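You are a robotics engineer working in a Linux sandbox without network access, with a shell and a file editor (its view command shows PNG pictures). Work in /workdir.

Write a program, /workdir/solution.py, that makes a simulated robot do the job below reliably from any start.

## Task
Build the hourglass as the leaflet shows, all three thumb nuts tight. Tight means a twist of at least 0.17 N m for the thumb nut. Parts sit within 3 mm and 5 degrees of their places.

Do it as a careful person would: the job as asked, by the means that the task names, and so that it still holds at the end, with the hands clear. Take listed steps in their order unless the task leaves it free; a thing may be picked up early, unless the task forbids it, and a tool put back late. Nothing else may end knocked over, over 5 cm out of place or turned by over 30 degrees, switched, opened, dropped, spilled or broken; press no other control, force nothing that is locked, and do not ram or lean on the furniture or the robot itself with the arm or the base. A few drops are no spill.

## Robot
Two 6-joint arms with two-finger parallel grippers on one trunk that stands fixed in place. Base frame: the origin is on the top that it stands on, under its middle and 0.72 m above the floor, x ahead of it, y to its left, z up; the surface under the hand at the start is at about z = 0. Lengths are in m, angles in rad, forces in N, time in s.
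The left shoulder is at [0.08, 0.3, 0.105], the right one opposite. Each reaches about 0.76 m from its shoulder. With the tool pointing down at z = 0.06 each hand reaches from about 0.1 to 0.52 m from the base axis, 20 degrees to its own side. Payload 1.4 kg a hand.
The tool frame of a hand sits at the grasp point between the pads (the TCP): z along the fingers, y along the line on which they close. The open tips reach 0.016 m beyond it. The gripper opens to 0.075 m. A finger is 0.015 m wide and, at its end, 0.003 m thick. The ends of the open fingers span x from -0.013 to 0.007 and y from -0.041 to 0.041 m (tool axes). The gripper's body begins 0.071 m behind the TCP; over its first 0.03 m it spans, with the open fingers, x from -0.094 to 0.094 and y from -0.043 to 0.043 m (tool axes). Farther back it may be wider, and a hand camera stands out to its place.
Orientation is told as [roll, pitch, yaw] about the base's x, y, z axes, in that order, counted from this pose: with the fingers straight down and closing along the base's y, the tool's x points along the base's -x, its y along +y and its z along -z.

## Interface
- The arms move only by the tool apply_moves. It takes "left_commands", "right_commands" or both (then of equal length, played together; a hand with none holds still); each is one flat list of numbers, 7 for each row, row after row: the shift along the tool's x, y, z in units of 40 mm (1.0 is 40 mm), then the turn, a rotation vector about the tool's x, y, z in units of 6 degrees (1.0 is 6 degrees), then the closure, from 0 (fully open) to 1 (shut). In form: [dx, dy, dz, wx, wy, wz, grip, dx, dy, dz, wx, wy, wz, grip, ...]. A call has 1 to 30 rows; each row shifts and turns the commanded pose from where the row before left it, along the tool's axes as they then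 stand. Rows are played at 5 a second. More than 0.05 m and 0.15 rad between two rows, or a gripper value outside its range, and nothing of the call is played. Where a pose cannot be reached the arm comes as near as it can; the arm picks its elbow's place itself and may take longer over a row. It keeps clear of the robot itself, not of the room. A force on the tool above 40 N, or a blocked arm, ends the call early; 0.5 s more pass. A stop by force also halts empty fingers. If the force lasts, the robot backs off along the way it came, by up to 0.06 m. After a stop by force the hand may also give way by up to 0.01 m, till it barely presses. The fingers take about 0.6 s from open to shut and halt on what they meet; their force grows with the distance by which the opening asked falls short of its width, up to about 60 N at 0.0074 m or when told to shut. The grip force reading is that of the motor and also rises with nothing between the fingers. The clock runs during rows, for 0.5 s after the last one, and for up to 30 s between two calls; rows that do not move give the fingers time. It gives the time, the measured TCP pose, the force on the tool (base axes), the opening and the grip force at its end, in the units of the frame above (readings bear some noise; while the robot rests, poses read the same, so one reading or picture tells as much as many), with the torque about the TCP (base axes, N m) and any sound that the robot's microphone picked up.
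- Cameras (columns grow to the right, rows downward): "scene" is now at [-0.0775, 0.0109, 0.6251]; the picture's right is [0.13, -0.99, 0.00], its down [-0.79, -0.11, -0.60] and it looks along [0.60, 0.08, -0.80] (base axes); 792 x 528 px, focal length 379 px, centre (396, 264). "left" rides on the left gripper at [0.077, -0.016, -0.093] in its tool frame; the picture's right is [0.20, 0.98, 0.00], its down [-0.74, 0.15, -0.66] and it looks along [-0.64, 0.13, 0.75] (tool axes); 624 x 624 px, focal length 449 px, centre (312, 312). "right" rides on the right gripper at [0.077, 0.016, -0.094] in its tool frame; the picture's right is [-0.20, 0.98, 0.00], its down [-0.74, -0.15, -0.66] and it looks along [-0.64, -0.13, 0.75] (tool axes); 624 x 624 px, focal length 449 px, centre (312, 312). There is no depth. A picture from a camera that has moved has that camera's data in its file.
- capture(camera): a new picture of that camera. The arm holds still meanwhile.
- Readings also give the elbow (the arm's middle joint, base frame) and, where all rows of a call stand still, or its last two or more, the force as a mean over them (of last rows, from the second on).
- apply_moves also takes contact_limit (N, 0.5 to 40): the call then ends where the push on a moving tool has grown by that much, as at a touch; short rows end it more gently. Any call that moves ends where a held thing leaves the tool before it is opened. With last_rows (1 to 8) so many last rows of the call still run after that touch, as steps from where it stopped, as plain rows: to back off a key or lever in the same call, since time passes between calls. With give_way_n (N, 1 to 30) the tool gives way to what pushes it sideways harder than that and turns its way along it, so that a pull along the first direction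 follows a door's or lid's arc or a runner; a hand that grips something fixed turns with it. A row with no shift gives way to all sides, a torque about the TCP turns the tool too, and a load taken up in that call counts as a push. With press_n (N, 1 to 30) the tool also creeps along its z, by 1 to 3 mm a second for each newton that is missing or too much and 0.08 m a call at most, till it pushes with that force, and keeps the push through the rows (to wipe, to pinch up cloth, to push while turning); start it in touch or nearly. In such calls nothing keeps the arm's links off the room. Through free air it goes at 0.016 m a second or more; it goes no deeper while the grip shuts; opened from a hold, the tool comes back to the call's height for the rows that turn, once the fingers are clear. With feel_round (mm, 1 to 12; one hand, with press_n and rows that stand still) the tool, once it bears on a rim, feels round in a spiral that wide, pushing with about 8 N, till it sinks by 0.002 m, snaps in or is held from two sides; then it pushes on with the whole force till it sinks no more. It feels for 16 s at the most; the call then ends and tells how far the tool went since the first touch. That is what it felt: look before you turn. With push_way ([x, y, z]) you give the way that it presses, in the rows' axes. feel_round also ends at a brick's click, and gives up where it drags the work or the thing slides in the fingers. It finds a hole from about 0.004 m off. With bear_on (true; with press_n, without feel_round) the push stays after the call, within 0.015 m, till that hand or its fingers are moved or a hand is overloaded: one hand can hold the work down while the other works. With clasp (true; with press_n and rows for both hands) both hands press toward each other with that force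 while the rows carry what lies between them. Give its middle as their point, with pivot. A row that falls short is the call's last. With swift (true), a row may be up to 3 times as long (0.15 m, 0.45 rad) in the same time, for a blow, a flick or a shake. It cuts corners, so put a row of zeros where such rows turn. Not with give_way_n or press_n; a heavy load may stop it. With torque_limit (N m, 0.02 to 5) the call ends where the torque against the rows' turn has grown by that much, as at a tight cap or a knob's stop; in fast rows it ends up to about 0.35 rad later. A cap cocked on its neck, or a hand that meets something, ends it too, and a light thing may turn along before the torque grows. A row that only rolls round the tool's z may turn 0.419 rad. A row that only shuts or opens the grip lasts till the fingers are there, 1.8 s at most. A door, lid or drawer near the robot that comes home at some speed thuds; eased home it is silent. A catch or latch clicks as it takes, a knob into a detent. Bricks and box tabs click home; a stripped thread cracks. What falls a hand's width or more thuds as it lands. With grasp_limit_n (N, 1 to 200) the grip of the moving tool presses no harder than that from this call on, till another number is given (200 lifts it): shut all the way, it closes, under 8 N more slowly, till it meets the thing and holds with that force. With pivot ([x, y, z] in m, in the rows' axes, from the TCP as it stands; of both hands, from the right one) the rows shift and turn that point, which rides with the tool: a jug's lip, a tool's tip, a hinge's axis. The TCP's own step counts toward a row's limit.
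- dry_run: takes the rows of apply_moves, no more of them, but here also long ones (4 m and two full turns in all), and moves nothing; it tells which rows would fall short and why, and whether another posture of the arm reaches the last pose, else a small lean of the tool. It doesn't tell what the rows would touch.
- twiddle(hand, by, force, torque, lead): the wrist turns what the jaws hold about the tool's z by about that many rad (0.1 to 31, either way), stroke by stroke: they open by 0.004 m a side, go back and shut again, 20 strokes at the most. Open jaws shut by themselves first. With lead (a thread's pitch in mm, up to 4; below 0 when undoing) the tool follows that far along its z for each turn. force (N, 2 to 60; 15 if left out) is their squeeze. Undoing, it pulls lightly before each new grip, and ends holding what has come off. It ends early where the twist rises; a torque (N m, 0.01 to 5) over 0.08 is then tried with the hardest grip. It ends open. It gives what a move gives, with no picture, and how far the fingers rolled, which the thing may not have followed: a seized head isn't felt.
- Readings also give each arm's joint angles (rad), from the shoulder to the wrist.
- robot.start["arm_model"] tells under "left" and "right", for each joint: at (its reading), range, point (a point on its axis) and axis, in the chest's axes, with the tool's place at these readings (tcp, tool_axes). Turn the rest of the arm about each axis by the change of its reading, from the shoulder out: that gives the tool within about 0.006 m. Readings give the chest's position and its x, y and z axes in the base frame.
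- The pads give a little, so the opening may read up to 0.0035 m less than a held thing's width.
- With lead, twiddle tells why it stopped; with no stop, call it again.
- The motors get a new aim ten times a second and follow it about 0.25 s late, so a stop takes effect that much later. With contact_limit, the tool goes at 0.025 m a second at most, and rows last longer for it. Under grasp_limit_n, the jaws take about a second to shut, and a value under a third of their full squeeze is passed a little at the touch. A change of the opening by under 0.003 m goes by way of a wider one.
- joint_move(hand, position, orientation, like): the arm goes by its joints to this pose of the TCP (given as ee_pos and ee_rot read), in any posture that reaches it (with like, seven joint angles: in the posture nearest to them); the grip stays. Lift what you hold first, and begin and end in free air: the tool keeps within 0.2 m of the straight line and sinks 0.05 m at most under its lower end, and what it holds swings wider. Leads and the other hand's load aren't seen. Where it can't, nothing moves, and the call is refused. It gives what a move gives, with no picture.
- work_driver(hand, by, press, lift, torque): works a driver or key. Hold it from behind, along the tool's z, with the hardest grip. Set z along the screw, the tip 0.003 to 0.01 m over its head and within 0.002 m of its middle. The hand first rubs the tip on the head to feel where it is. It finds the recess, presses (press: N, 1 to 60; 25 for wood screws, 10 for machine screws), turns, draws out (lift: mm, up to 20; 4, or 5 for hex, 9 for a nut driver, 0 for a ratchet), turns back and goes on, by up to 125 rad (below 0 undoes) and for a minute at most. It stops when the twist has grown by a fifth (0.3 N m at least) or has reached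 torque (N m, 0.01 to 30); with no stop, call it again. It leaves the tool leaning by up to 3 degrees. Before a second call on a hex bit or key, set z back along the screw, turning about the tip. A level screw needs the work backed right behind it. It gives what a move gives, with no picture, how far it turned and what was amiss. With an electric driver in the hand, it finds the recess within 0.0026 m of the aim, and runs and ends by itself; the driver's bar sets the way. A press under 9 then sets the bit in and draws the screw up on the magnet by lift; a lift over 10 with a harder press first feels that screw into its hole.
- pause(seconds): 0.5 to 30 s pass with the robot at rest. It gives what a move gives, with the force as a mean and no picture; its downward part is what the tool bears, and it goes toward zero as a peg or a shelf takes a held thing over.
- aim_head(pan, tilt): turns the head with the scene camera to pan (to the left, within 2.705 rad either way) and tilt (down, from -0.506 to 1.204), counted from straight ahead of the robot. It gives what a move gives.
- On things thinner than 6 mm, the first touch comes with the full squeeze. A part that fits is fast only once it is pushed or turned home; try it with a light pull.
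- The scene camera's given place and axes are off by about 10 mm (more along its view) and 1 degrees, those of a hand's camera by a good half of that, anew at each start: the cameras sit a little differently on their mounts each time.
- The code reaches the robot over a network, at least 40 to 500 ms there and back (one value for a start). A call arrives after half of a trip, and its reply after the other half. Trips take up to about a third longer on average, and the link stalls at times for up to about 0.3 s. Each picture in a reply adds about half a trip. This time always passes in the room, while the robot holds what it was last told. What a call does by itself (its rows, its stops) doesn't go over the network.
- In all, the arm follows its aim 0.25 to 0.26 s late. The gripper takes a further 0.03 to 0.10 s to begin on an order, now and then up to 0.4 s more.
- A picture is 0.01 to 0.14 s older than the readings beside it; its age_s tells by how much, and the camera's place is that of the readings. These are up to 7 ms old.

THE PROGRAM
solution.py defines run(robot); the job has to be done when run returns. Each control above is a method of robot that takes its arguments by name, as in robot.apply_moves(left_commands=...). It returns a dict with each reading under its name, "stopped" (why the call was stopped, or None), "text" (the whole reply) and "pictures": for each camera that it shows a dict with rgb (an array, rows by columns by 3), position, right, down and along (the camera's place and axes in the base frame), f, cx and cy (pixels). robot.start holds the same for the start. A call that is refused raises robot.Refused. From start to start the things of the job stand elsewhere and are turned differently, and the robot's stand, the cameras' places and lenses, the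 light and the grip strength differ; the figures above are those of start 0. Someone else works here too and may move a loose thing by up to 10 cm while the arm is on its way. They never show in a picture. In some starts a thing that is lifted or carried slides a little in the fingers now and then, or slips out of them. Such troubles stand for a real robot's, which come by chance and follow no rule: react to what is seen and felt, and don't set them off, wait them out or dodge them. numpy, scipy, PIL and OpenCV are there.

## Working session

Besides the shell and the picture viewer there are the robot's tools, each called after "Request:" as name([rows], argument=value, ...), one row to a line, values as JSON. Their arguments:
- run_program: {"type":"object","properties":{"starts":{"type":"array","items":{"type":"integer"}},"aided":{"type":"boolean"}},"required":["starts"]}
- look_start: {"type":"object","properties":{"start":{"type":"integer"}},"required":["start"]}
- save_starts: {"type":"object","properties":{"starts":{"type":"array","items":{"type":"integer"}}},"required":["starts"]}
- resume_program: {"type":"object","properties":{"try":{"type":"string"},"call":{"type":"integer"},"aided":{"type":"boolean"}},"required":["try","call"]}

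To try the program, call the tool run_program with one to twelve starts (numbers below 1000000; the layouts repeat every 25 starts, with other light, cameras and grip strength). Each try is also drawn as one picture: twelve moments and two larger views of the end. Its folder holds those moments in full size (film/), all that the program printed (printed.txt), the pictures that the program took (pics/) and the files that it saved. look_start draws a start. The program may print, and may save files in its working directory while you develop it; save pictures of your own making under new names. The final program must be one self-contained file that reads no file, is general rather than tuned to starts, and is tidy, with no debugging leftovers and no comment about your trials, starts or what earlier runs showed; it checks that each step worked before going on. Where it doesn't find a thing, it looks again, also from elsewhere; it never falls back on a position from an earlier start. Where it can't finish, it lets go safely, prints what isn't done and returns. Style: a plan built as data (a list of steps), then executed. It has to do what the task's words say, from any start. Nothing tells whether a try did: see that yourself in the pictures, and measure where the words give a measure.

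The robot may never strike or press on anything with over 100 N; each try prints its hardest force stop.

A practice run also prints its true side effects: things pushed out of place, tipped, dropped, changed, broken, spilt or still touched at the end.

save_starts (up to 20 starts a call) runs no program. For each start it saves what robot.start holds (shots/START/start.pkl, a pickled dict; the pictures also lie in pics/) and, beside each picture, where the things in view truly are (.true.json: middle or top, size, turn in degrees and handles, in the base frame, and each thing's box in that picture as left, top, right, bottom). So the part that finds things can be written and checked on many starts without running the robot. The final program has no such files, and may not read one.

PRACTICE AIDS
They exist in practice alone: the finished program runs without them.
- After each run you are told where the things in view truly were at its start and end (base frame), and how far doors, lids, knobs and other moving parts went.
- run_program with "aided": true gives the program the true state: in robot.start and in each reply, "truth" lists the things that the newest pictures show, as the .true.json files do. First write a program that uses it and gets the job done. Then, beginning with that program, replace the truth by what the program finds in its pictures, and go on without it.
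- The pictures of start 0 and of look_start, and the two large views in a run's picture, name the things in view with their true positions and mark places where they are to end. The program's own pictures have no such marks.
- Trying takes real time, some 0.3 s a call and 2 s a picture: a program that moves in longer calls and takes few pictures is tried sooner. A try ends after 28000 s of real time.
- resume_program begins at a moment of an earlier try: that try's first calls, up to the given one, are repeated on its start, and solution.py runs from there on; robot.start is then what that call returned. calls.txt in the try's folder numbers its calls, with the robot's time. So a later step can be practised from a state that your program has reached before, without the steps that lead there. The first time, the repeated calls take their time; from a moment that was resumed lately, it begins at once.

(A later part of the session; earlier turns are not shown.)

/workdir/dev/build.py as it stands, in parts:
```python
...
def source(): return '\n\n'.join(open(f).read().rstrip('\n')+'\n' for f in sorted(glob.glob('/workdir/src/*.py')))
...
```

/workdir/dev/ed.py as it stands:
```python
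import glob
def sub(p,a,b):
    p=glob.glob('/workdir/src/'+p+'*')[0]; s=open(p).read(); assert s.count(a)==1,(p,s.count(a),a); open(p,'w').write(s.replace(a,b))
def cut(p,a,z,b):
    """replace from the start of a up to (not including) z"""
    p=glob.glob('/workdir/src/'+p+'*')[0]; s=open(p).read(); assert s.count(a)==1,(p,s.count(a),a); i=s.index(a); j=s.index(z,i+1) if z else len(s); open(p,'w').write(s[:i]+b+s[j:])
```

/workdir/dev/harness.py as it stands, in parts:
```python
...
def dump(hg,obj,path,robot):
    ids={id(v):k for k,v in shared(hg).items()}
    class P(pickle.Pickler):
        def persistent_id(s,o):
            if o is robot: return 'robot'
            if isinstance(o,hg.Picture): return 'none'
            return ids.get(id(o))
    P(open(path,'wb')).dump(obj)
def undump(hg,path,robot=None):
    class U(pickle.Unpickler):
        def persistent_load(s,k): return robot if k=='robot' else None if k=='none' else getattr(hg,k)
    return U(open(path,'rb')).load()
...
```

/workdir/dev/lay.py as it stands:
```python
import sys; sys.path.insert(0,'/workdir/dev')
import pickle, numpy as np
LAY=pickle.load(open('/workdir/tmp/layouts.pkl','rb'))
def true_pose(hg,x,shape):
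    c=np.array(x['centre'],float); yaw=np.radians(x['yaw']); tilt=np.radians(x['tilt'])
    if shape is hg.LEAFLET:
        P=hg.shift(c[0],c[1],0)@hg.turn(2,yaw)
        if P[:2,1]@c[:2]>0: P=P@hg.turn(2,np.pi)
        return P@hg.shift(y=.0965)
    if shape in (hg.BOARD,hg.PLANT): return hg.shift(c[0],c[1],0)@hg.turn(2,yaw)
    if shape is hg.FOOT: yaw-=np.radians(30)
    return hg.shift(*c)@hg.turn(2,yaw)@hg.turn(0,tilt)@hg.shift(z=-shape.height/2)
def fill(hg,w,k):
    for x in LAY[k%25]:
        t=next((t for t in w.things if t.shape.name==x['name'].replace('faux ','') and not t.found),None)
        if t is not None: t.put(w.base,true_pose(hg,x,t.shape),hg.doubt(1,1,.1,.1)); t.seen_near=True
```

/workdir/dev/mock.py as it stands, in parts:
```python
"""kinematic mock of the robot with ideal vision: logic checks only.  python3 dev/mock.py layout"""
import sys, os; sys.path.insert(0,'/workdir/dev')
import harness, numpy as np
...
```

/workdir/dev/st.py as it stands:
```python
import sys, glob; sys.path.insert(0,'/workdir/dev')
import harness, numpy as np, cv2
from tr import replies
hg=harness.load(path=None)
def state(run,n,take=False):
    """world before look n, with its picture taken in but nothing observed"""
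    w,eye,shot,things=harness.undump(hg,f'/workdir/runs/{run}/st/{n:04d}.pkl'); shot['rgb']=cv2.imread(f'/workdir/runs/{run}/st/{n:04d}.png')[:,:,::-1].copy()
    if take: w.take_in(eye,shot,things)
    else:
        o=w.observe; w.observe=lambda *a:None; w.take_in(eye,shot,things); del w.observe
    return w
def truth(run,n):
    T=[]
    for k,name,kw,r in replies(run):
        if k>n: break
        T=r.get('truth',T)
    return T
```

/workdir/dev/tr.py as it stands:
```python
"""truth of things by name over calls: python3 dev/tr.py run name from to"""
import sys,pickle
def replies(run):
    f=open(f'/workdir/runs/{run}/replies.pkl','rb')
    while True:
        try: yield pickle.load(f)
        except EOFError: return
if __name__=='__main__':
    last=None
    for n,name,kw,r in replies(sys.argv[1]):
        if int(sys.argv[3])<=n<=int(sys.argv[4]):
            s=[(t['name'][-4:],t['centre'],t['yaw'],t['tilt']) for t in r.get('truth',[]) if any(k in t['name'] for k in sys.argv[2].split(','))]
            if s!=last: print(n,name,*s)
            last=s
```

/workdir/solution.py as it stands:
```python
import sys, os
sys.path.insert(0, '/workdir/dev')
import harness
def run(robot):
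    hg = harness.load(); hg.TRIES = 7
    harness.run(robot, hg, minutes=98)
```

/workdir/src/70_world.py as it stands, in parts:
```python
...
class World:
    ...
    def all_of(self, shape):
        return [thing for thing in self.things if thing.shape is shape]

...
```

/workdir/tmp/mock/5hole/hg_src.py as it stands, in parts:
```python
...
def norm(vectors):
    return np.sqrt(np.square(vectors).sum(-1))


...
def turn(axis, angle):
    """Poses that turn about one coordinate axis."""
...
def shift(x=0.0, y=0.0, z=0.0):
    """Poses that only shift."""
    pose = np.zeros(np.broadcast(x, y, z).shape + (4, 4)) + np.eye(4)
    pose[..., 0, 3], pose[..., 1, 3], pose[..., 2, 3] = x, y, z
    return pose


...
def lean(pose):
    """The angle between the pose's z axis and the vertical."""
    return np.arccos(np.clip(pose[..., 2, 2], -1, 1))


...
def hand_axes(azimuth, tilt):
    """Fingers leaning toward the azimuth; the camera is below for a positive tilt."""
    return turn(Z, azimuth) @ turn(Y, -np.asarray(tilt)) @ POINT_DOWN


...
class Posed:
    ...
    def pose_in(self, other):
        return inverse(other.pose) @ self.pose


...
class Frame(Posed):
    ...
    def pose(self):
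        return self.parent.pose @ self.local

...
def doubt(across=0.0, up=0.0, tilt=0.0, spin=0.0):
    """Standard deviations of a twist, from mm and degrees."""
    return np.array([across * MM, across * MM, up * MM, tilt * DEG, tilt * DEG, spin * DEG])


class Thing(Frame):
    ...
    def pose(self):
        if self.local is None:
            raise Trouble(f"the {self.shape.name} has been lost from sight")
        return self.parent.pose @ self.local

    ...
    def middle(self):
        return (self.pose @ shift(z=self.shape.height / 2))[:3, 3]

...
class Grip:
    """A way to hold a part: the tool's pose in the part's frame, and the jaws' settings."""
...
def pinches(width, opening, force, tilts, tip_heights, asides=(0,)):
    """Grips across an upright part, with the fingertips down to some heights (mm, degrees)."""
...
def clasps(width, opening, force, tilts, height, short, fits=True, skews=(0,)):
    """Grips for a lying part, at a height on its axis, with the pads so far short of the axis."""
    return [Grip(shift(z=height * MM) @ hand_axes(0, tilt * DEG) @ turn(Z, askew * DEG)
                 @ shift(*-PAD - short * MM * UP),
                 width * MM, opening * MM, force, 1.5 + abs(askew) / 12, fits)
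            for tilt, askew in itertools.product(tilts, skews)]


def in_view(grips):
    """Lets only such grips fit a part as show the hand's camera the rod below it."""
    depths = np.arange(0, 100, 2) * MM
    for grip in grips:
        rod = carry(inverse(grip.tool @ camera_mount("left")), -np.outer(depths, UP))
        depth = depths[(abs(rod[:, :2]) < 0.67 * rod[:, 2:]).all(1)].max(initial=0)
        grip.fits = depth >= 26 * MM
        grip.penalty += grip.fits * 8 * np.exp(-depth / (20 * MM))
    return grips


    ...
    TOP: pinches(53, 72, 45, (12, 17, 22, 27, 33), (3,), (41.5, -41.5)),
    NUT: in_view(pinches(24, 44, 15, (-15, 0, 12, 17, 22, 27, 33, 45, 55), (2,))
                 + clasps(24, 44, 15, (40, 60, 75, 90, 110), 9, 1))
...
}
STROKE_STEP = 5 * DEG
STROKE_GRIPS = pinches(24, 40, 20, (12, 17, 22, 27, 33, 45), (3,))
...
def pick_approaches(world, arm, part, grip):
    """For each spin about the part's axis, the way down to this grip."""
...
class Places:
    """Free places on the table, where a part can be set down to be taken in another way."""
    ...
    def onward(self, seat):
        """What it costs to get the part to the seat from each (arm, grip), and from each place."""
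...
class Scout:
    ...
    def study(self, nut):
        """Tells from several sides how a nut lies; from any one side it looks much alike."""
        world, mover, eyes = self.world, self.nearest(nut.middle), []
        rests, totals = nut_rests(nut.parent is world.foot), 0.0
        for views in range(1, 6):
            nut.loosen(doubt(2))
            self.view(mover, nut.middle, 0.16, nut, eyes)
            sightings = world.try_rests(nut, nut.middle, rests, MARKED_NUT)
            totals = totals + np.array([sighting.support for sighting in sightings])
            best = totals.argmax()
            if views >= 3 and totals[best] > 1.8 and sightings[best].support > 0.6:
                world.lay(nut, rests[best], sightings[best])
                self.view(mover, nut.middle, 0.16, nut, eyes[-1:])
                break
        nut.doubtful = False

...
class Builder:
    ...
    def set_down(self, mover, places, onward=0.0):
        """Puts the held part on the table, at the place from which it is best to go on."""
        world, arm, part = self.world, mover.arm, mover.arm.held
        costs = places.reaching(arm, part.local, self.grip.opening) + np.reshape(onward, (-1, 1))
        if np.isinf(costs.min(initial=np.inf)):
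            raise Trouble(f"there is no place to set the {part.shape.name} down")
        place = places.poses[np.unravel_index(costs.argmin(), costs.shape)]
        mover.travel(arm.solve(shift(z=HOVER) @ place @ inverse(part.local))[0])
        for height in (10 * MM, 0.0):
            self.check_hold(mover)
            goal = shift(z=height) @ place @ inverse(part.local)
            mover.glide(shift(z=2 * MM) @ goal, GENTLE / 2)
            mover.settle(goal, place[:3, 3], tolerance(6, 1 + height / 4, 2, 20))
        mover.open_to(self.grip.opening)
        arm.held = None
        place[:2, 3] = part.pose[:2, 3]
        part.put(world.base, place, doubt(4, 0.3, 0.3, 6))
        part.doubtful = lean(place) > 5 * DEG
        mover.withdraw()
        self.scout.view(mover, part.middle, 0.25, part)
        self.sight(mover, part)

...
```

```bash
cd /workdir; python3 - <<'E'
import sys; sys.path.insert(0,'dev')
from ed import *
cut('85_','''    NUT: in_view(pinches(24, 44, 15''','STROKE_STEP','''    NUT: (in_view(pinches(24, 44, 15, (-15, 0, 12, 17, 22, 27, 33, 45, 55), (2,))
                  + clasps(24, 44, 15, (40, 60, 75, 90, 110), 9, 1))
          + clasps(24, 44, 15, (143, -135), 5, 1, False)
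          + [nip(slant, askew) for slant in (-45, -25, 0, 25, 45) for askew in (-30, 0, 30)]),
}
''')
sub('85_','''def in_view(grips):''','''def nip(slant, askew):
    """A grip with the very fingertips, for a nut that lies half sunk in the top's hole."""
    tool = (shift(z=(6 + 0.1 * slant) * MM) @ turn(X, askew * DEG) @ hand_axes(0, (90 + slant) * DEG)
            @ shift(*-PAD - (3.5 + 0.117 * abs(slant)) * MM * UP))
    return Grip(tool, 24 * MM, 44 * MM, 20, 6 + abs(askew) / 12, False)


def in_view(grips):''')
sub('92_','''        part.put(world.base, place, doubt(4, 0.3, 0.3, 6))
        part.doubtful = lean(place) > 5 * DEG
''','''        part.put(world.base, place, doubt(4, 0.3, 8 if part.shape is NUT else 0.3, 6))
        part.doubtful = True
''')
E
cat > dev/final.py <<'E'
"""python3 dev/final.py [rec] -> solution.py without LOG lines"""
import sys,re; sys.path.insert(0,'/workdir/dev'); import build
s=re.sub(r'\n *LOG\(.*','',build.source())
if len(sys.argv)>1:
    s+='''

class Recorder:
    def __init__(self, robot):
        import pickle
        self.robot, self.start, self.Refused = robot, robot.start, robot.Refused
        self.file = open("record.pkl", "wb")
        self.keep = lambda entry: (pickle.dump(entry, self.file), self.file.flush())
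        self.keep(robot.start)

    def __getattr__(self, name):
        def call(**arguments):
            try:
                reply = getattr(self.robot, name)(**arguments)
            except self.Refused as refusal:
                self.keep((name, arguments, str(refusal)))
                raise
            self.keep((name, arguments, reply))
            return reply
        return call


run_plan = run


def run(robot):
    run_plan(Recorder(robot))
'''
open('/workdir/solution.py','w').write(s)
E
(NUT=hole SEED=1 python3 dev/mock.py 14 > tmp/m2.txt 2>&1 &) ; NUT=inv python3 dev/mock.py 22 > tmp/m3.txt 2>&1; sleep 10; cat tmp/m2.txt tmp/m3.txt; for d in 14hole 22inv; do echo $d; awk '/=== step 12/{f=1} /=== step 15/{f=0} f' tmp/mock/$d/trace.txt | grep -E "PRINT|MOCK|choose_pick|study|set_down|search|discover" | cut -c1-150 | head -30; done
```

```text
Stopped: no thumb nut can be taken as it lies. Not done: screw a thumb nut onto rod 1; screw a thumb nut onto rod 2; screw a thumb nut onto rod 3; tighten the t
step 12 calls 586 t 887 cpu 58 retries 3
The hourglass is built.
step 17 calls 1537 t 2423 cpu 104 retries 0
14hole
 472  717.2   choose_pick World [nut,nut,nut] nut False -> <0.8 left [449. 146.   9.] tilt 33> calls 0 cpu 0.4
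 514  772.8   search nut [0.281 0.263 0.188]
 517  776.1    MOCK on top 0.85
 517  776.1 PRINT   the thumb nut has not stayed in its place; trying again
 518  777.6   study nut
 532  803.1   choose_pick World [nut] nut False -> <inf > calls 0 cpu 0.1
 532  803.1   choose_pick World [nut] nut True -> <inf > calls 0 cpu 1.7
 532  803.1   choose_pick World [nut] nut False -> <inf > calls 0 cpu 0.1
 532  803.1   choose_pick World [nut] nut True -> <inf > calls 0 cpu 1.6
 532  803.1   choose_pick World [nut] nut False -> <inf > calls 0 cpu 0.1
 532  803.1   choose_pick World [nut] nut True -> <inf > calls 0 cpu 1.5
 538  811.9 PRINT   no thumb nut can be taken as it lies; trying again
 539  813.4   study nut
 556  838.4   choose_pick World [nut] nut False -> <inf > calls 0 cpu 0.1
 556  838.4   choose_pick World [nut] nut True -> <inf > calls 0 cpu 1.6
 556  838.4   choose_pick World [nut] nut False -> <inf > calls 0 cpu 0.1
 556  838.4   choose_pick World [nut] nut True -> <inf > calls 0 cpu 1.6
 556  838.4   choose_pick World [nut] nut False -> <inf > calls 0 cpu 0.1
 556  838.4   choose_pick World [nut] nut True -> <inf > calls 0 cpu 1.6
 562  847.2 PRINT   no thumb nut can be taken as it lies; trying again
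 564  848.7   study nut
 578  872.6   choose_pick World [nut] nut False -> <inf > calls 0 cpu 0.1
 578  872.6   choose_pick World [nut] nut True -> <inf > calls 0 cpu 1.5
 578  872.6   choose_pick World [nut] nut False -> <inf > calls 0 cpu 0.1
 578  872.6   choose_pick World [nut] nut True -> <inf > calls 0 cpu 1.6
 578  872.6   choose_pick World [nut] nut False -> <inf > calls 0 cpu 0.1
 578  872.6   choose_pick World [nut] nut True -> <inf > calls 0 cpu 1.6
 584  881.4 PRINT Stopped: no thumb nut can be taken as it lies. Not done: screw a thumb nut onto rod 1; screw a thumb nut onto rod 2; screw a thumb n
22inv
 561  842.8   study nut
 577  875.2   study nut
 591  901.1   study nut
 608  931.9   choose_pick World [nut,nut,nut] nut False -> <inf > calls 0 cpu 0.1
 608  931.9   choose_pick World [nut,nut,nut] nut True -> <20.7 right [ 248. -331.    9.] tilt 143> calls 0 cpu 1.4
 625  954.1  set_down right Places arr(208,)
 636  972.5    MOCK lay -0.1111 99.58
 643  980.8    study nut
 657 1000.1   choose_pick World [nut,nut,nut] nut False -> <3.9 right [ 279. -160.   13.] tilt 60> calls 0 cpu 0.1
 835 1351.9   choose_pick World [nut,nut] nut False -> <inf > calls 0 cpu 0.0
 835 1351.9   choose_pick World [nut,nut] nut True -> <22.3 right [ 321. -493.    9.] tilt 143> calls 0 cpu 1.2
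 851 1373.7  set_down right Places arr(208,)
 862 1391.9    MOCK lay 0.01665 98.89
 869 1400.4    study nut
 883 1421.1   choose_pick World [nut,nut] nut False -> <2.8 right [ 240. -180.   13.] tilt 55> calls 0 cpu 0.1
1255 1925.0   choose_pick World [nut] nut False -> <inf > calls 0 cpu 0.0
1255 1925.0   choose_pick World [nut] nut True -> <20.7 right [ 327. -572.    9.] tilt 143> calls 0 cpu 1.1
1268 1942.2  set_down right Places arr(208,)
1279 1961.2    MOCK lay -0.084 99.18
1286 1969.5    study nut
1300 1990.6   choose_pick World [nut] nut False -> <2.6 right [ 240. -180.   13.] tilt 55> calls 0 cpu 0.1
```

```bash
cd /workdir; python3 - <<'E'
import sys; sys.path.insert(0,'dev')
from ed import *
cut('85_','def nip(','def in_view','''def nip(slant, askew):
    """A grip with the very fingertips, across or along a nut that is half sunk in the top's hole."""
    tool = (shift(z=(6 + abs(askew) / 30) * MM) @ turn(X, askew * DEG) @ shift(z=0.1 * slant * MM)
            @ hand_axes(0, (90 + slant) * DEG) @ shift(*-PAD - (3.5 + 0.117 * abs(slant)) * MM * UP))
    return Grip(tool, 20.5 * MM, 44 * MM, 20, 6 + abs(askew) / 30, False)


''')
sub('85_','''for slant in (-45, -25, 0, 25, 45) for askew in (-30, 0, 30)]),''','''for slant in (-40, -22, 22, 40) for askew in range(-90, 91, 22)]),''')
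sub('85_','range(-90, 91, 22)','range(-88, 89, 22)')
E
grep -n -A3 "^def unit" src/10*; (NUT=hole SEED=1 python3 dev/mock.py 14 > tmp/m2.txt 2>&1 &) ; NUT=hole python3 dev/mock.py 5 > tmp/m3.txt 2>&1; sleep 10; cat tmp/m2.txt tmp/m3.txt; for d in 14hole 5hole; do echo $d; awk '/=== step 12/{f=1} /=== step 13/{f=0} f' tmp/mock/$d/trace.txt | grep -E "PRINT|MOCK|choose_pick|study|set_down|search|discover" | cut -c1-150 | head -16; done
```

```text
7:def unit(vectors):
8-    return vectors / (norm(vectors)[..., None] + 1e-12)
9-
10-
Stopped: no thumb nut can be taken as it lies. Not done: screw a thumb nut onto rod 1; screw a thumb nut onto rod 2; screw a thumb nut onto rod 3; tighten the t
step 12 calls 586 t 887 cpu 82 retries 3
The hourglass is built.
step 17 calls 1195 t 2020 cpu 90 retries 2
14hole
 472  717.2   choose_pick World [nut,nut,nut] nut False -> <0.8 left [449. 146.   9.] tilt 33> calls 0 cpu 0.4
 514  772.8   search nut [0.281 0.263 0.188]
 517  776.1    MOCK on top 0.85
 517  776.1 PRINT   the thumb nut has not stayed in its place; trying again
 518  777.6   study nut
 532  803.1   choose_pick World [nut] nut False -> <inf > calls 0 cpu 0.1
 532  803.1   choose_pick World [nut] nut True -> <inf > calls 0 cpu 4.5
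 532  803.1   choose_pick World [nut] nut False -> <inf > calls 0 cpu 0.1
 532  803.1   choose_pick World [nut] nut True -> <inf > calls 0 cpu 4.4
 532  803.1   choose_pick World [nut] nut False -> <inf > calls 0 cpu 0.1
 532  803.1   choose_pick World [nut] nut True -> <inf > calls 0 cpu 4.0
 538  811.9 PRINT   no thumb nut can be taken as it lies; trying again
 539  813.4   study nut
 556  838.4   choose_pick World [nut] nut False -> <inf > calls 0 cpu 0.1
 556  838.4   choose_pick World [nut] nut True -> <inf > calls 0 cpu 3.7
 556  838.4   choose_pick World [nut] nut False -> <inf > calls 0 cpu 0.1
5hole
 493  759.6   choose_pick World [nut,nut,nut] nut False -> <0.8 left [ 190. -114.    9.] tilt 33> calls 0 cpu 0.4
 535  814.4   search nut [0.461 0.144 0.188]
 538  818.3    MOCK on top 0.85
 538  818.3 PRINT   the thumb nut has not stayed in its place; trying again
 541  820.9   study nut
 555  843.0   choose_pick World [nut] nut False -> <inf > calls 0 cpu 0.0
 555  843.0   choose_pick World [nut] nut True -> <31.2 left [421. 176. 178.] tilt 121> calls 0 cpu 3.4
 573  862.9  set_down left Places arr(209,)
 589  882.0    MOCK lay -0.3553 110.1
 598  891.8   discover nut True [ 0.2   -0.14   0.012] cpu 0.0 [ 198. -140.   12.](0,-0,-0 t90/90)
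 598  891.8 PRINT   the thumb nut was not where it had been seen; trying again
 599  893.3   study nut
 617  930.2   choose_pick World [nut,nut,nut] nut False -> <0.8 left [297.  72.   9.] tilt 33> calls 0 cpu 0.3
```

```bash
cd /workdir; cat > tmp/t16.py <<'E'
import sys,time,glob; sys.path.insert(0,'/workdir/dev')
from st import *; from hg import *
f=sorted(glob.glob(f'/workdir/tmp/mock/14hole/ck/*_12.pkl'))[-1]; b=harness.undump(hg,f)[0]; w=b.world
n=[t for t in w.all_of(NUT) if t.parent is w.foot][0]; print(n.local.round(3),n.middle,w.foot.pose[:3,3])
seat=PLAN[12].seat
on=Places(w,n).onward(seat)[0].reshape(2,-1)
for i,g in enumerate(GRIPS[NUT]):
    c=[min(p.cost for p in pick_approaches(w,a,n,g)) for a in w.arms.values()]
    if np.isfinite(c).any(): print(i,np.round(c,1),on[:,i].round(1))
print(np.isfinite(on[0]).astype(int))
E
python3 tmp/t16.py
```

```text
[[ 0.001  0.414  0.91  -0.008]
 [-0.001  0.91  -0.414  0.004]
 [-1.     0.     0.002  0.178]
 [ 0.     0.     0.     1.   ]] [0.308 0.306 0.178] [ 0.308  0.306 -0.   ]
[1 1 1 1 1 1 1 1 1 1 1 1 1 1 1 1 1 0 0 0 0 0 0 0 1 1 1 1 1 1 1 1 1 1 1 1 1 1 1 1 1 1 1 1 1 1 1 1 1 1 1 1]
```

```bash
cd /workdir; python3 - <<'E'
import sys; sys.path.insert(0,'dev')
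from ed import *
cut('85_','def nip(','def in_view','''def nip(slant, askew):
    """A grip with the very fingertips, across or along a nut that is half sunk in the top's hole."""
    along = abs(np.sin(askew * DEG))
    tool = (shift(z=(6 + 3 * along) * MM) @ turn(X, askew * DEG) @ shift(z=0.1 * slant * MM)
            @ hand_axes(0, (90 + slant) * DEG) @ shift(*-PAD - (3.5 + 0.117 * slant) * MM * UP))
    return Grip(tool, 20.5 * MM, 44 * MM, 20, 6 + 3 * along, False)


''')
sub('85_','''for slant in (-40, -22, 22, 40) for askew in range(-88, 89, 22)]),''','''for slant in (22, 40) for askew in range(0, 360, 30)]),''')
E
python3 tmp/t16.py; cat > tmp/t15.py <<'E'
import sys,time,glob; sys.path.insert(0,'/workdir/dev')
from st import *; from hg import *
for run in ('028_start29','028_start39','028_start45','028_start47','028_start49','028_start56','028_start35'):
    f=sorted(glob.glob(f'/workdir/runs/{run}/ck/*_13.pkl'))[0]; b=harness.undump(hg,f)[0]; w=b.world
    n=[t for t in w.all_of(NUT) if not t.fitted][0]; out=[]
    for at in ((0,0,.178),(-.035,0,.185)):
        s=''
        for yaw in range(0,360,40):
            n.parent=w.foot; n.local=shift(*at)@turn(Z,yaw*DEG)@turn(Y,np.pi/2)@shift(z=-.009)
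            c=min(p.cost for a in w.arms.values() for g in GRIPS[NUT] for p in pick_approaches(w,a,n,g)); s+='#' if np.isfinite(c) else '.'
        out.append(s)
    print(run,w.foot.middle.round(2),out)
E
python3 tmp/t15.py
```

```text
[[ 0.001  0.414  0.91  -0.008]
 [-0.001  0.91  -0.414  0.004]
 [-1.     0.     0.002  0.178]
 [ 0.     0.     0.     1.   ]] [0.308 0.306 0.178] [ 0.308  0.306 -0.   ]
23 [9.4 inf] [22.1 22.2]
34 [7.2 inf] [20.8  inf]
35 [8.7 inf] [22.3 26.5]
36 [9.7 inf] [23.5 23.5]
[1 1 1 1 1 1 1 1 1 1 1 1 1 1 1 1 1 1 1 1 1 1 1 1 1 1 1 1 1 1 1 1 1 1 1 1 1 1 1 1]
028_start29 [0.36 0.43 0.09] ['#########', '#########']
028_start39 [0.3  0.31 0.09] ['#########', '#########']
028_start45 [0.35 0.21 0.09] ['#########', '#########']
028_start47 [ 0.18 -0.47  0.09] ['#########', '#########']
028_start49 [ 0.38 -0.    0.09] ['#########', '#########']
028_start56 [0.36 0.19 0.09] ['#########', '#########']
028_start35 [0.39 0.1  0.09] ['#########', '#########']
```

```bash
cd /workdir; python3 - <<'E'
import sys; sys.path.insert(0,'dev')
from ed import *
sub('90_','''            best = totals.argmax()
''','''            middle = (nut.pose_in(world.foot) @ shift(z=NUT.height / 2))[:2, 3]
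            best = 0 if norm(RODS - middle).min() < 6 * MM else totals.argmax()
''')
sub('90_','''        """Tells from several sides how a nut lies; from any one side it looks much alike."""''','''        """Tells from several sides how a nut lies; from any one side it looks much alike.

        One that is in line with a rod can only be upright.
        """''')
E
(python3 dev/mock.py 7 > tmp/m2.txt 2>&1 &) ; python3 dev/mock.py 8 > tmp/m3.txt 2>&1; cat tmp/m2.txt tmp/m3.txt; for d in 8; do echo $d; grep -E "PRINT|MOCK|choose_pick|set_down|search|shove" tmp/mock/$d/trace.txt| cut -c1-150 | head -12; done; python3 - <<'E'
import sys; sys.path.insert(0,'/workdir/dev')
from lay import LAY
for x in LAY[8]: print(x['name'],x['centre'],x['yaw'],x['tilt'])
E
ls shots/8/ shots/8/pics 2>/dev/null | head -20
```

```text
Stopped: no glass bulb can be taken as it lies. Not done: stand the bulb in the ring; put the other cork ring on the bulb; put a collar on rod 1; put a collar o
step 3 calls 145 t 234 cpu 32 retries 3
8
  49   84.6  choose_pick World [ring,ring] ring -> <inf > calls 0 cpu 0.3
  49   84.6  choose_pick World [ring,ring] ring -> <1.9 left [431. 368.   6.] tilt -22> calls 0 cpu 0.3
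  49   84.6  choose_pick World [ring,ring] ring -> <1.7 left [431. 368.   6.] tilt -22> calls 0 cpu 0.3
  49   84.6   choose_pick World [ring,ring] ring False -> <1.7 left [431. 368.   6.] tilt -22> calls 0 cpu 0.3
 101  160.2  choose_pick World [bulb] bulb False -> <inf > calls 0 cpu 0.0
 101  160.2  choose_pick World [bulb] bulb True -> <inf > calls 0 cpu 1.6
 101  160.2  choose_pick World [bulb] bulb False -> <inf > calls 0 cpu 0.0
 101  160.2  choose_pick World [bulb] bulb True -> <inf > calls 0 cpu 1.5
 101  160.2  choose_pick World [bulb] bulb False -> <inf > calls 0 cpu 0.0
 101  160.2  choose_pick World [bulb] bulb True -> <inf > calls 0 cpu 1.4
 101  160.2  shove bulb
 112  179.2 PRINT   no glass bulb can be taken as it lies; trying again
marble foot [0.455, 0.172, 0.092] -146.0 0
glass bulb [0.816, 0.199, 0.027] 31.0 90
cork ring [0.431, 0.367, 0.006] -123.0 0
marble top [0.296, -0.047, 0.006] -149.0 0
brass collar [0.608, 0.139, 0.013] -154.0 0
walnut column [0.693, 0.375, 0.067] -151.0 0
brass collar [0.416, 0.018, 0.013] -72.0 0
walnut column [0.641, 0.346, 0.067] -151.0 0
brass collar [0.336, 0.258, 0.013] 179.0 0
walnut column [0.588, 0.317, 0.067] -151.0 0
thumb nut [0.21, 0.226, 0.009] -85.0 0
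thumb nut [0.169, 0.045, 0.009] -24.0 0
thumb nut [0.258, 0.187, 0.009] 3.0 0
parts board [0.66, 0.311, 0.012] -151.0 0
leaflet [0.632, -0.024, 0.133] -135.0 0
faux plant [0.775, 0.527, 0.105] -135.0 0
cork ring [0.423, 0.51, 0.006] -168.0 0
shots/8/:
pics
start.pkl

shots/8/pics:
000_left.json
000_left.png
000_left.true.json
000_right.json
000_right.png
000_right.true.json
000_scene.json
000_scene.png
000_scene.true.json
```

```bash
cd /workdir; cat dev/final.py; echo ----; cat dev/build.py; echo ----; tail -5 tmp/m2.txt; ps aux | grep -c mock; ls runs | tail -3
```

```text
"""python3 dev/final.py [rec] -> solution.py without LOG lines"""
import sys,re; sys.path.insert(0,'/workdir/dev'); import build
s=re.sub(r'\n *LOG\(.*','',build.source())
if len(sys.argv)>1:
    s+='''

class Recorder:
    def __init__(self, robot):
        import pickle
        self.robot, self.start, self.Refused = robot, robot.start, robot.Refused
        self.file = open("record.pkl", "wb")
        self.keep = lambda entry: (pickle.dump(entry, self.file), self.file.flush())
        self.keep(robot.start)

    def __getattr__(self, name):
        def call(**arguments):
            try:
                reply = getattr(self.robot, name)(**arguments)
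            except self.Refused as refusal:
                self.keep((name, arguments, str(refusal)))
                raise
            self.keep((name, arguments, reply))
            return reply
        return call


run_plan = run


def run(robot):
    run_plan(Recorder(robot))
'''
open('/workdir/solution.py','w').write(s)
----
import glob, sys, os, shutil
def source(): return '\n\n'.join(open(f).read().rstrip('\n')+'\n' for f in sorted(glob.glob('/workdir/src/*.py')))
def module():
    open('/workdir/build/hg.py','w').write(source()); sys.path.insert(0,'/workdir/build'); import hg; return hg
----
The hourglass is built.
step 17 calls 1178 t 1958 cpu 98 retries 0
1
028_start53
028_start56
028_start57
```

```bash
cd /workdir; cat src/95_plan*; echo; cat dev/harness.py
```

```text
# -------------------------------------------------------------------- plan

TRIES = 9


@dataclass
class Step:
    title: str
    skill: object
    seat: Seat = None


def for_each_rod(title, skill, shape, level):
    return [Step(f"{title} {rod + 1}", skill, on_rod(shape, rod, level)) for rod in range(3)]


PLAN = [
    Step("lift the hands clear", Builder.lift_hands),
    Step("find the parts", Builder.survey),
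    Step("lay a cork ring in the foot's recess", Builder.slide_in,
         between_rods(CORK, RECESS_FLOOR, 5 * MM)),
    Step("stand the bulb in the ring", Builder.fit,
         between_rods(BULB, BULB_LEVEL, 11 * MM, mate=CORK)),
    Step("put the other cork ring on the bulb", Builder.fit,
         from_above(CORK, 0, 0, UPPER_RING_LEVEL, 10 * MM, mate=BULB)),
    *for_each_rod("put a collar on rod", Builder.fit, COLLAR, FOOT_HEIGHT),
    *for_each_rod("put a column on rod", Builder.fit, COLUMN, COLUMN_LEVEL),
    Step("put the marble top on", Builder.cover,
         from_above(TOP, 0, 0, TOP_LEVEL, ROD_TOP - TOP_LEVEL)),
    *for_each_rod("screw a thumb nut onto rod", Builder.screw_on, NUT, NUT_LEVEL),
    *for_each_rod("tighten the thumb nut on rod", Builder.tighten, NUT, NUT_LEVEL),
]


def attempt(builder, step):
    """Does the step, again after a trouble; raises the last trouble if no try works."""
    for tries_left in reversed(range(TRIES)):
        try:
            return step.skill(builder, step.seat)
        except Trouble as trouble:
            if not tries_left:
                raise
            print(f"  {trouble}; trying again")
            with contextlib.suppress(Trouble):
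                builder.recover(step.seat)


def run(robot):
    builder, pending = Builder(robot), list(PLAN)
    try:
        while pending:
            attempt(builder, pending[0])
            pending.pop(0)
        print("The hourglass is built.")
    except (Trouble, robot.Refused) as trouble:
        print(f"Stopped: {trouble}. Not done: {'; '.join(step.title for step in pending)}.")
    builder.let_go()

"""development harness: tracing, checkpoints, truth comparison"""
import os; os.environ.setdefault('OMP_NUM_THREADS','1'); os.environ.setdefault('OPENBLAS_NUM_THREADS','1')
import sys, types, pickle, time, traceback, functools, io, linecache, builtins
sys.path.insert(0,'/workdir/dev')
import numpy as np, cv2
import build, draw
np.set_printoptions(precision=3,suppress=True,linewidth=220)
def load(src=None,path='hg_src.py'):
    src=src or build.source()
    if path: open(path,'w').write(src)
    hg=types.ModuleType('hg'); sys.modules['hg']=hg
    linecache.cache['hg.py']=(len(src),None,src.splitlines(True),'hg.py')
    exec(compile(src,'hg.py','exec'),hg.__dict__); hg.LOG=lambda *a:None; return hg
def shared(hg):
    return {k:v for k,v in vars(hg).items() if isinstance(v,hg.Shape)}
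def dump(hg,obj,path,robot):
    ids={id(v):k for k,v in shared(hg).items()}
    class P(pickle.Pickler):
        def persistent_id(s,o):
            if o is robot: return 'robot'
            if isinstance(o,hg.Picture): return 'none'
            return ids.get(id(o))
    P(open(path,'wb')).dump(obj)
def undump(hg,path,robot=None):
    class U(pickle.Unpickler):
        def persistent_load(s,k): return robot if k=='robot' else None if k=='none' else getattr(hg,k)
    return U(open(path,'rb')).load()
def short(a):
    if isinstance(a,np.ndarray):
        if a.shape==(4,4): return 'P'+str((a[:3,3]*1000).round(1))
        return str(a) if a.size<8 else 'arr%s'%(a.shape,)
    if hasattr(a,'cost'): return '<%.1f %s>'%(a.cost,'' if getattr(a,'grip',None) is None else '%s %s tilt %.0f'%(a.arm.side,(a.part.middle*1000).round(),np.degrees(np.arctan2(a.grip.tool[0,2],-a.grip.tool[2,2]))))
    if hasattr(a,'shape') and hasattr(a.shape,'name'): return a.shape.name.split()[-1]
    if hasattr(a,'name'): return a.name.split()[-1]
    if hasattr(a,'side'): return a.side
    if hasattr(a,'arm'): return a.arm.side
    if isinstance(a,(float,np.floating)): return '%.4g'%a
    if isinstance(a,(list,tuple)): return '['+','.join(short(x) for x in a[:6])+']'
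    if isinstance(a,(int,str,bool,np.bool_,type(None))): return str(a)
    return type(a).__name__
class Spy:
    until=1e99
    def __init__(s,robot,out):
        s.r=robot; s.start=robot.start; s.Refused=robot.Refused; s.n=0; s.t=robot.start['time_s']; s.out=out; s.depth=0
        s.truth=robot.start.get('truth'); s.pics=0; s.replies=open('replies.pkl','wb'); s.shot=None
    def log(s,*a): print('%4d %6.1f %s'%(s.n,s.t,' '*s.depth)+' '.join(x if isinstance(x,str) else short(x) for x in a),file=s.out,flush=True)
    def __getattr__(s,name):
        f=getattr(s.r,name)
        def call(**kw):
            try: r=f(**kw)
            except s.Refused as e:
                s.log('REFUSED',name,str(e)[:300]); raise
            s.n+=1
            if time.time()>s.until: raise TimeoutError('real time cap')
            s.t=r.get('time_s',s.t); s.truth=r.get('truth',s.truth); s.last=r
            pickle.dump((s.n,name,kw,{k:v for k,v in r.items() if k!='pictures'}),s.replies); s.replies.flush()
            if r.get('stopped'): s.log('STOPPED',name,r['stopped'])
            for l in r.get('text','').split('\n'):
                if 'heard' in l or 'short' in l and 'row' in l: s.log('TEXT',l[:200])
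            return r
        return call
TRACE={'Builder':None,'Scout':None,'Mover':['travel','settle','withdraw','shut','open_to','restart','glide'],'World':['forget']}
QUIET={'holder','fetch','ready','landing','cost_of_gap','check_hold','sight','fit','place_of','height_over','nearest','sits','occupant','has_slipped','spare_parts','make_way','likeliest_spot','suppose_seated','note_hold','comb','park','is_on','strokes','holds','wring','eyes','vantage','resting_place','upper_ring','turns_left','best_pick'}
def instrument(hg,spy,pics=True):
    from lay import true_pose
    hg.LOG=spy.log
    hg.print=lambda *a:(spy.log('PRINT',*a), builtins.print(a[0][:160]) if not a[0].startswith('  ') else None)
    def wrap(owner,name):
        f=getattr(owner,name); meth=isinstance(owner,type)
        @functools.wraps(f)
        def g(*a,**k):
            args=' '.join(short(x) for x in a[meth:]); leaf=meth and owner.__name__ in ('Mover','World') or not meth
            if not leaf: spy.log(name,args)
            spy.depth+=1; c=time.process_time(); n=spy.n; r='EXC'
            try:
                r=f(*a,**k); return r
            finally:
                spy.depth-=1
                if leaf: spy.log(name,args,'->',short(r),'calls %d cpu %.1f'%(spy.n-n,time.process_time()-c),*(['gap %.1f'%(a[0].arm.gap*1000)] if name=='shut' else []))
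        setattr(owner,name,g)
    for cn,names in TRACE.items():
        c=getattr(hg,cn)
        for n in names or [n for n,v in vars(c).items() if isinstance(v,types.FunctionType) and n[0]!='_' and n not in QUIET]:
            if hasattr(c,n): wrap(c,n)
    for n in ('choose_pick','choose_stroke'):
        if hasattr(hg,n): wrap(hg,n)
    def err(w,t):
        T=[x for x in spy.truth or [] if x['name'].replace('faux ','')==t.shape.name]
        if not T: return ''
        m=t.middle; x=min(T,key=lambda x:np.linalg.norm(np.array(x['centre'])-m))
        if t.shape in hg.SCENERY: e=(t.pose[:3,3]-true_pose(hg,x,t.shape)[:3,3])*1000
        else: e=(m-x['centre'])*1000
        return '(%.0f,%.0f,%.0f%s)'%(*e,' t%.0f/%.0f'%(np.degrees(hg.lean(t.pose)),x['tilt']) if x['tilt']>1.5 or hg.lean(t.pose)>.03 else '')
    take_in=hg.World.take_in; discover=hg.World.discover; observe=hg.World.observe; res={}
    def obs(w,t,*a):
        res[t]=r=observe(w,t,*a); return r
    hg.World.observe=obs
    def ti(w,eye,shot,things=None):
        res.clear(); c=time.process_time()
        if pics: dump(hg,(w,eye,{k:v for k,v in shot.items() if k!='rgb'},things),'st/%04d.pkl'%spy.n,spy); cv2.imwrite('st/%04d.png'%spy.n,shot['rgb'][:,:,::-1])
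        take_in(w,eye,shot,things)
        spy.log('look',eye,'cpu %.1f'%(time.process_time()-c),*['%s%s%s'%('' if r else '!',short(t)[:4],err(w,t)) for t,r in res.items() if r is not None and t.found],
                *['held?'+err(w,a.held) for a in w.arms.values() if a.held and res.get(a.held,1) is None])
        if pics: cv2.imwrite('ov/%04d.jpg'%spy.n,draw.overlay(hg,w),[1,80])
    hg.World.take_in=ti
    def di(w,shape,*a,**k):
        was=set(w.found()); c=time.process_time(); discover(w,shape,*a,**k); new=[t for t in w.found() if t not in was]
        if new or time.process_time()-c>1: spy.log('discover',shape,*a,'cpu %.1f'%(time.process_time()-c),*['%s%s'%((t.middle*1000).round(),err(w,t)) for t in new])
    hg.World.discover=di
    attempt=hg.attempt
    def at(builder,step):
        spy.builder=builder; k=next(i for i,s in enumerate(hg.FULL) if s is step)
        def act(b,seat):
            dump(hg,(builder,k,spy.n),'ck/%04d_%d.pkl'%(spy.n,k),spy); spy.log('=== step',k,step.title); spy.step=k
            return getattr(builder,step.skill.__name__)(seat)
        return attempt(builder,hg.Step(step.title,act,step.seat))
    hg.attempt=at; hg.FULL=list(hg.PLAN)
def run(robot,hg=None,pics=True,steps=None,after=None,minutes=1e6):
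    Spy.until=time.time()+60*minutes
    hg=hg or load()
    for d in ('st','ov','ck'): os.makedirs(d,exist_ok=True)
    spy=Spy(robot,open('trace.txt','w')); instrument(hg,spy,pics); spy.step=-1
    if steps is not None: hg.PLAN=[hg.FULL[i] for i in steps]
    try:
        if robot.start['time_s']>1:
            b,k,spy.n=undump(hg,open('/workdir/dev/resume.txt').read().strip(),spy)
            hg.PLAN=[s for s in hg.PLAN if any(s is f for f in hg.FULL[k:])]
            hg.Builder.__new__=lambda c,*a:b; hg.Builder.__init__=lambda *a:None
        hg.run(spy)
        if after: after(hg,spy)
    except Exception:
        spy.log(traceback.format_exc()); print(traceback.format_exc()[-700:])
    n=sum('PRINT   ' in l for l in open('trace.txt'))
    print('step',spy.step,'calls',spy.n,'t %.0f'%spy.t,'cpu %.0f'%time.process_time(),'retries',n)
```

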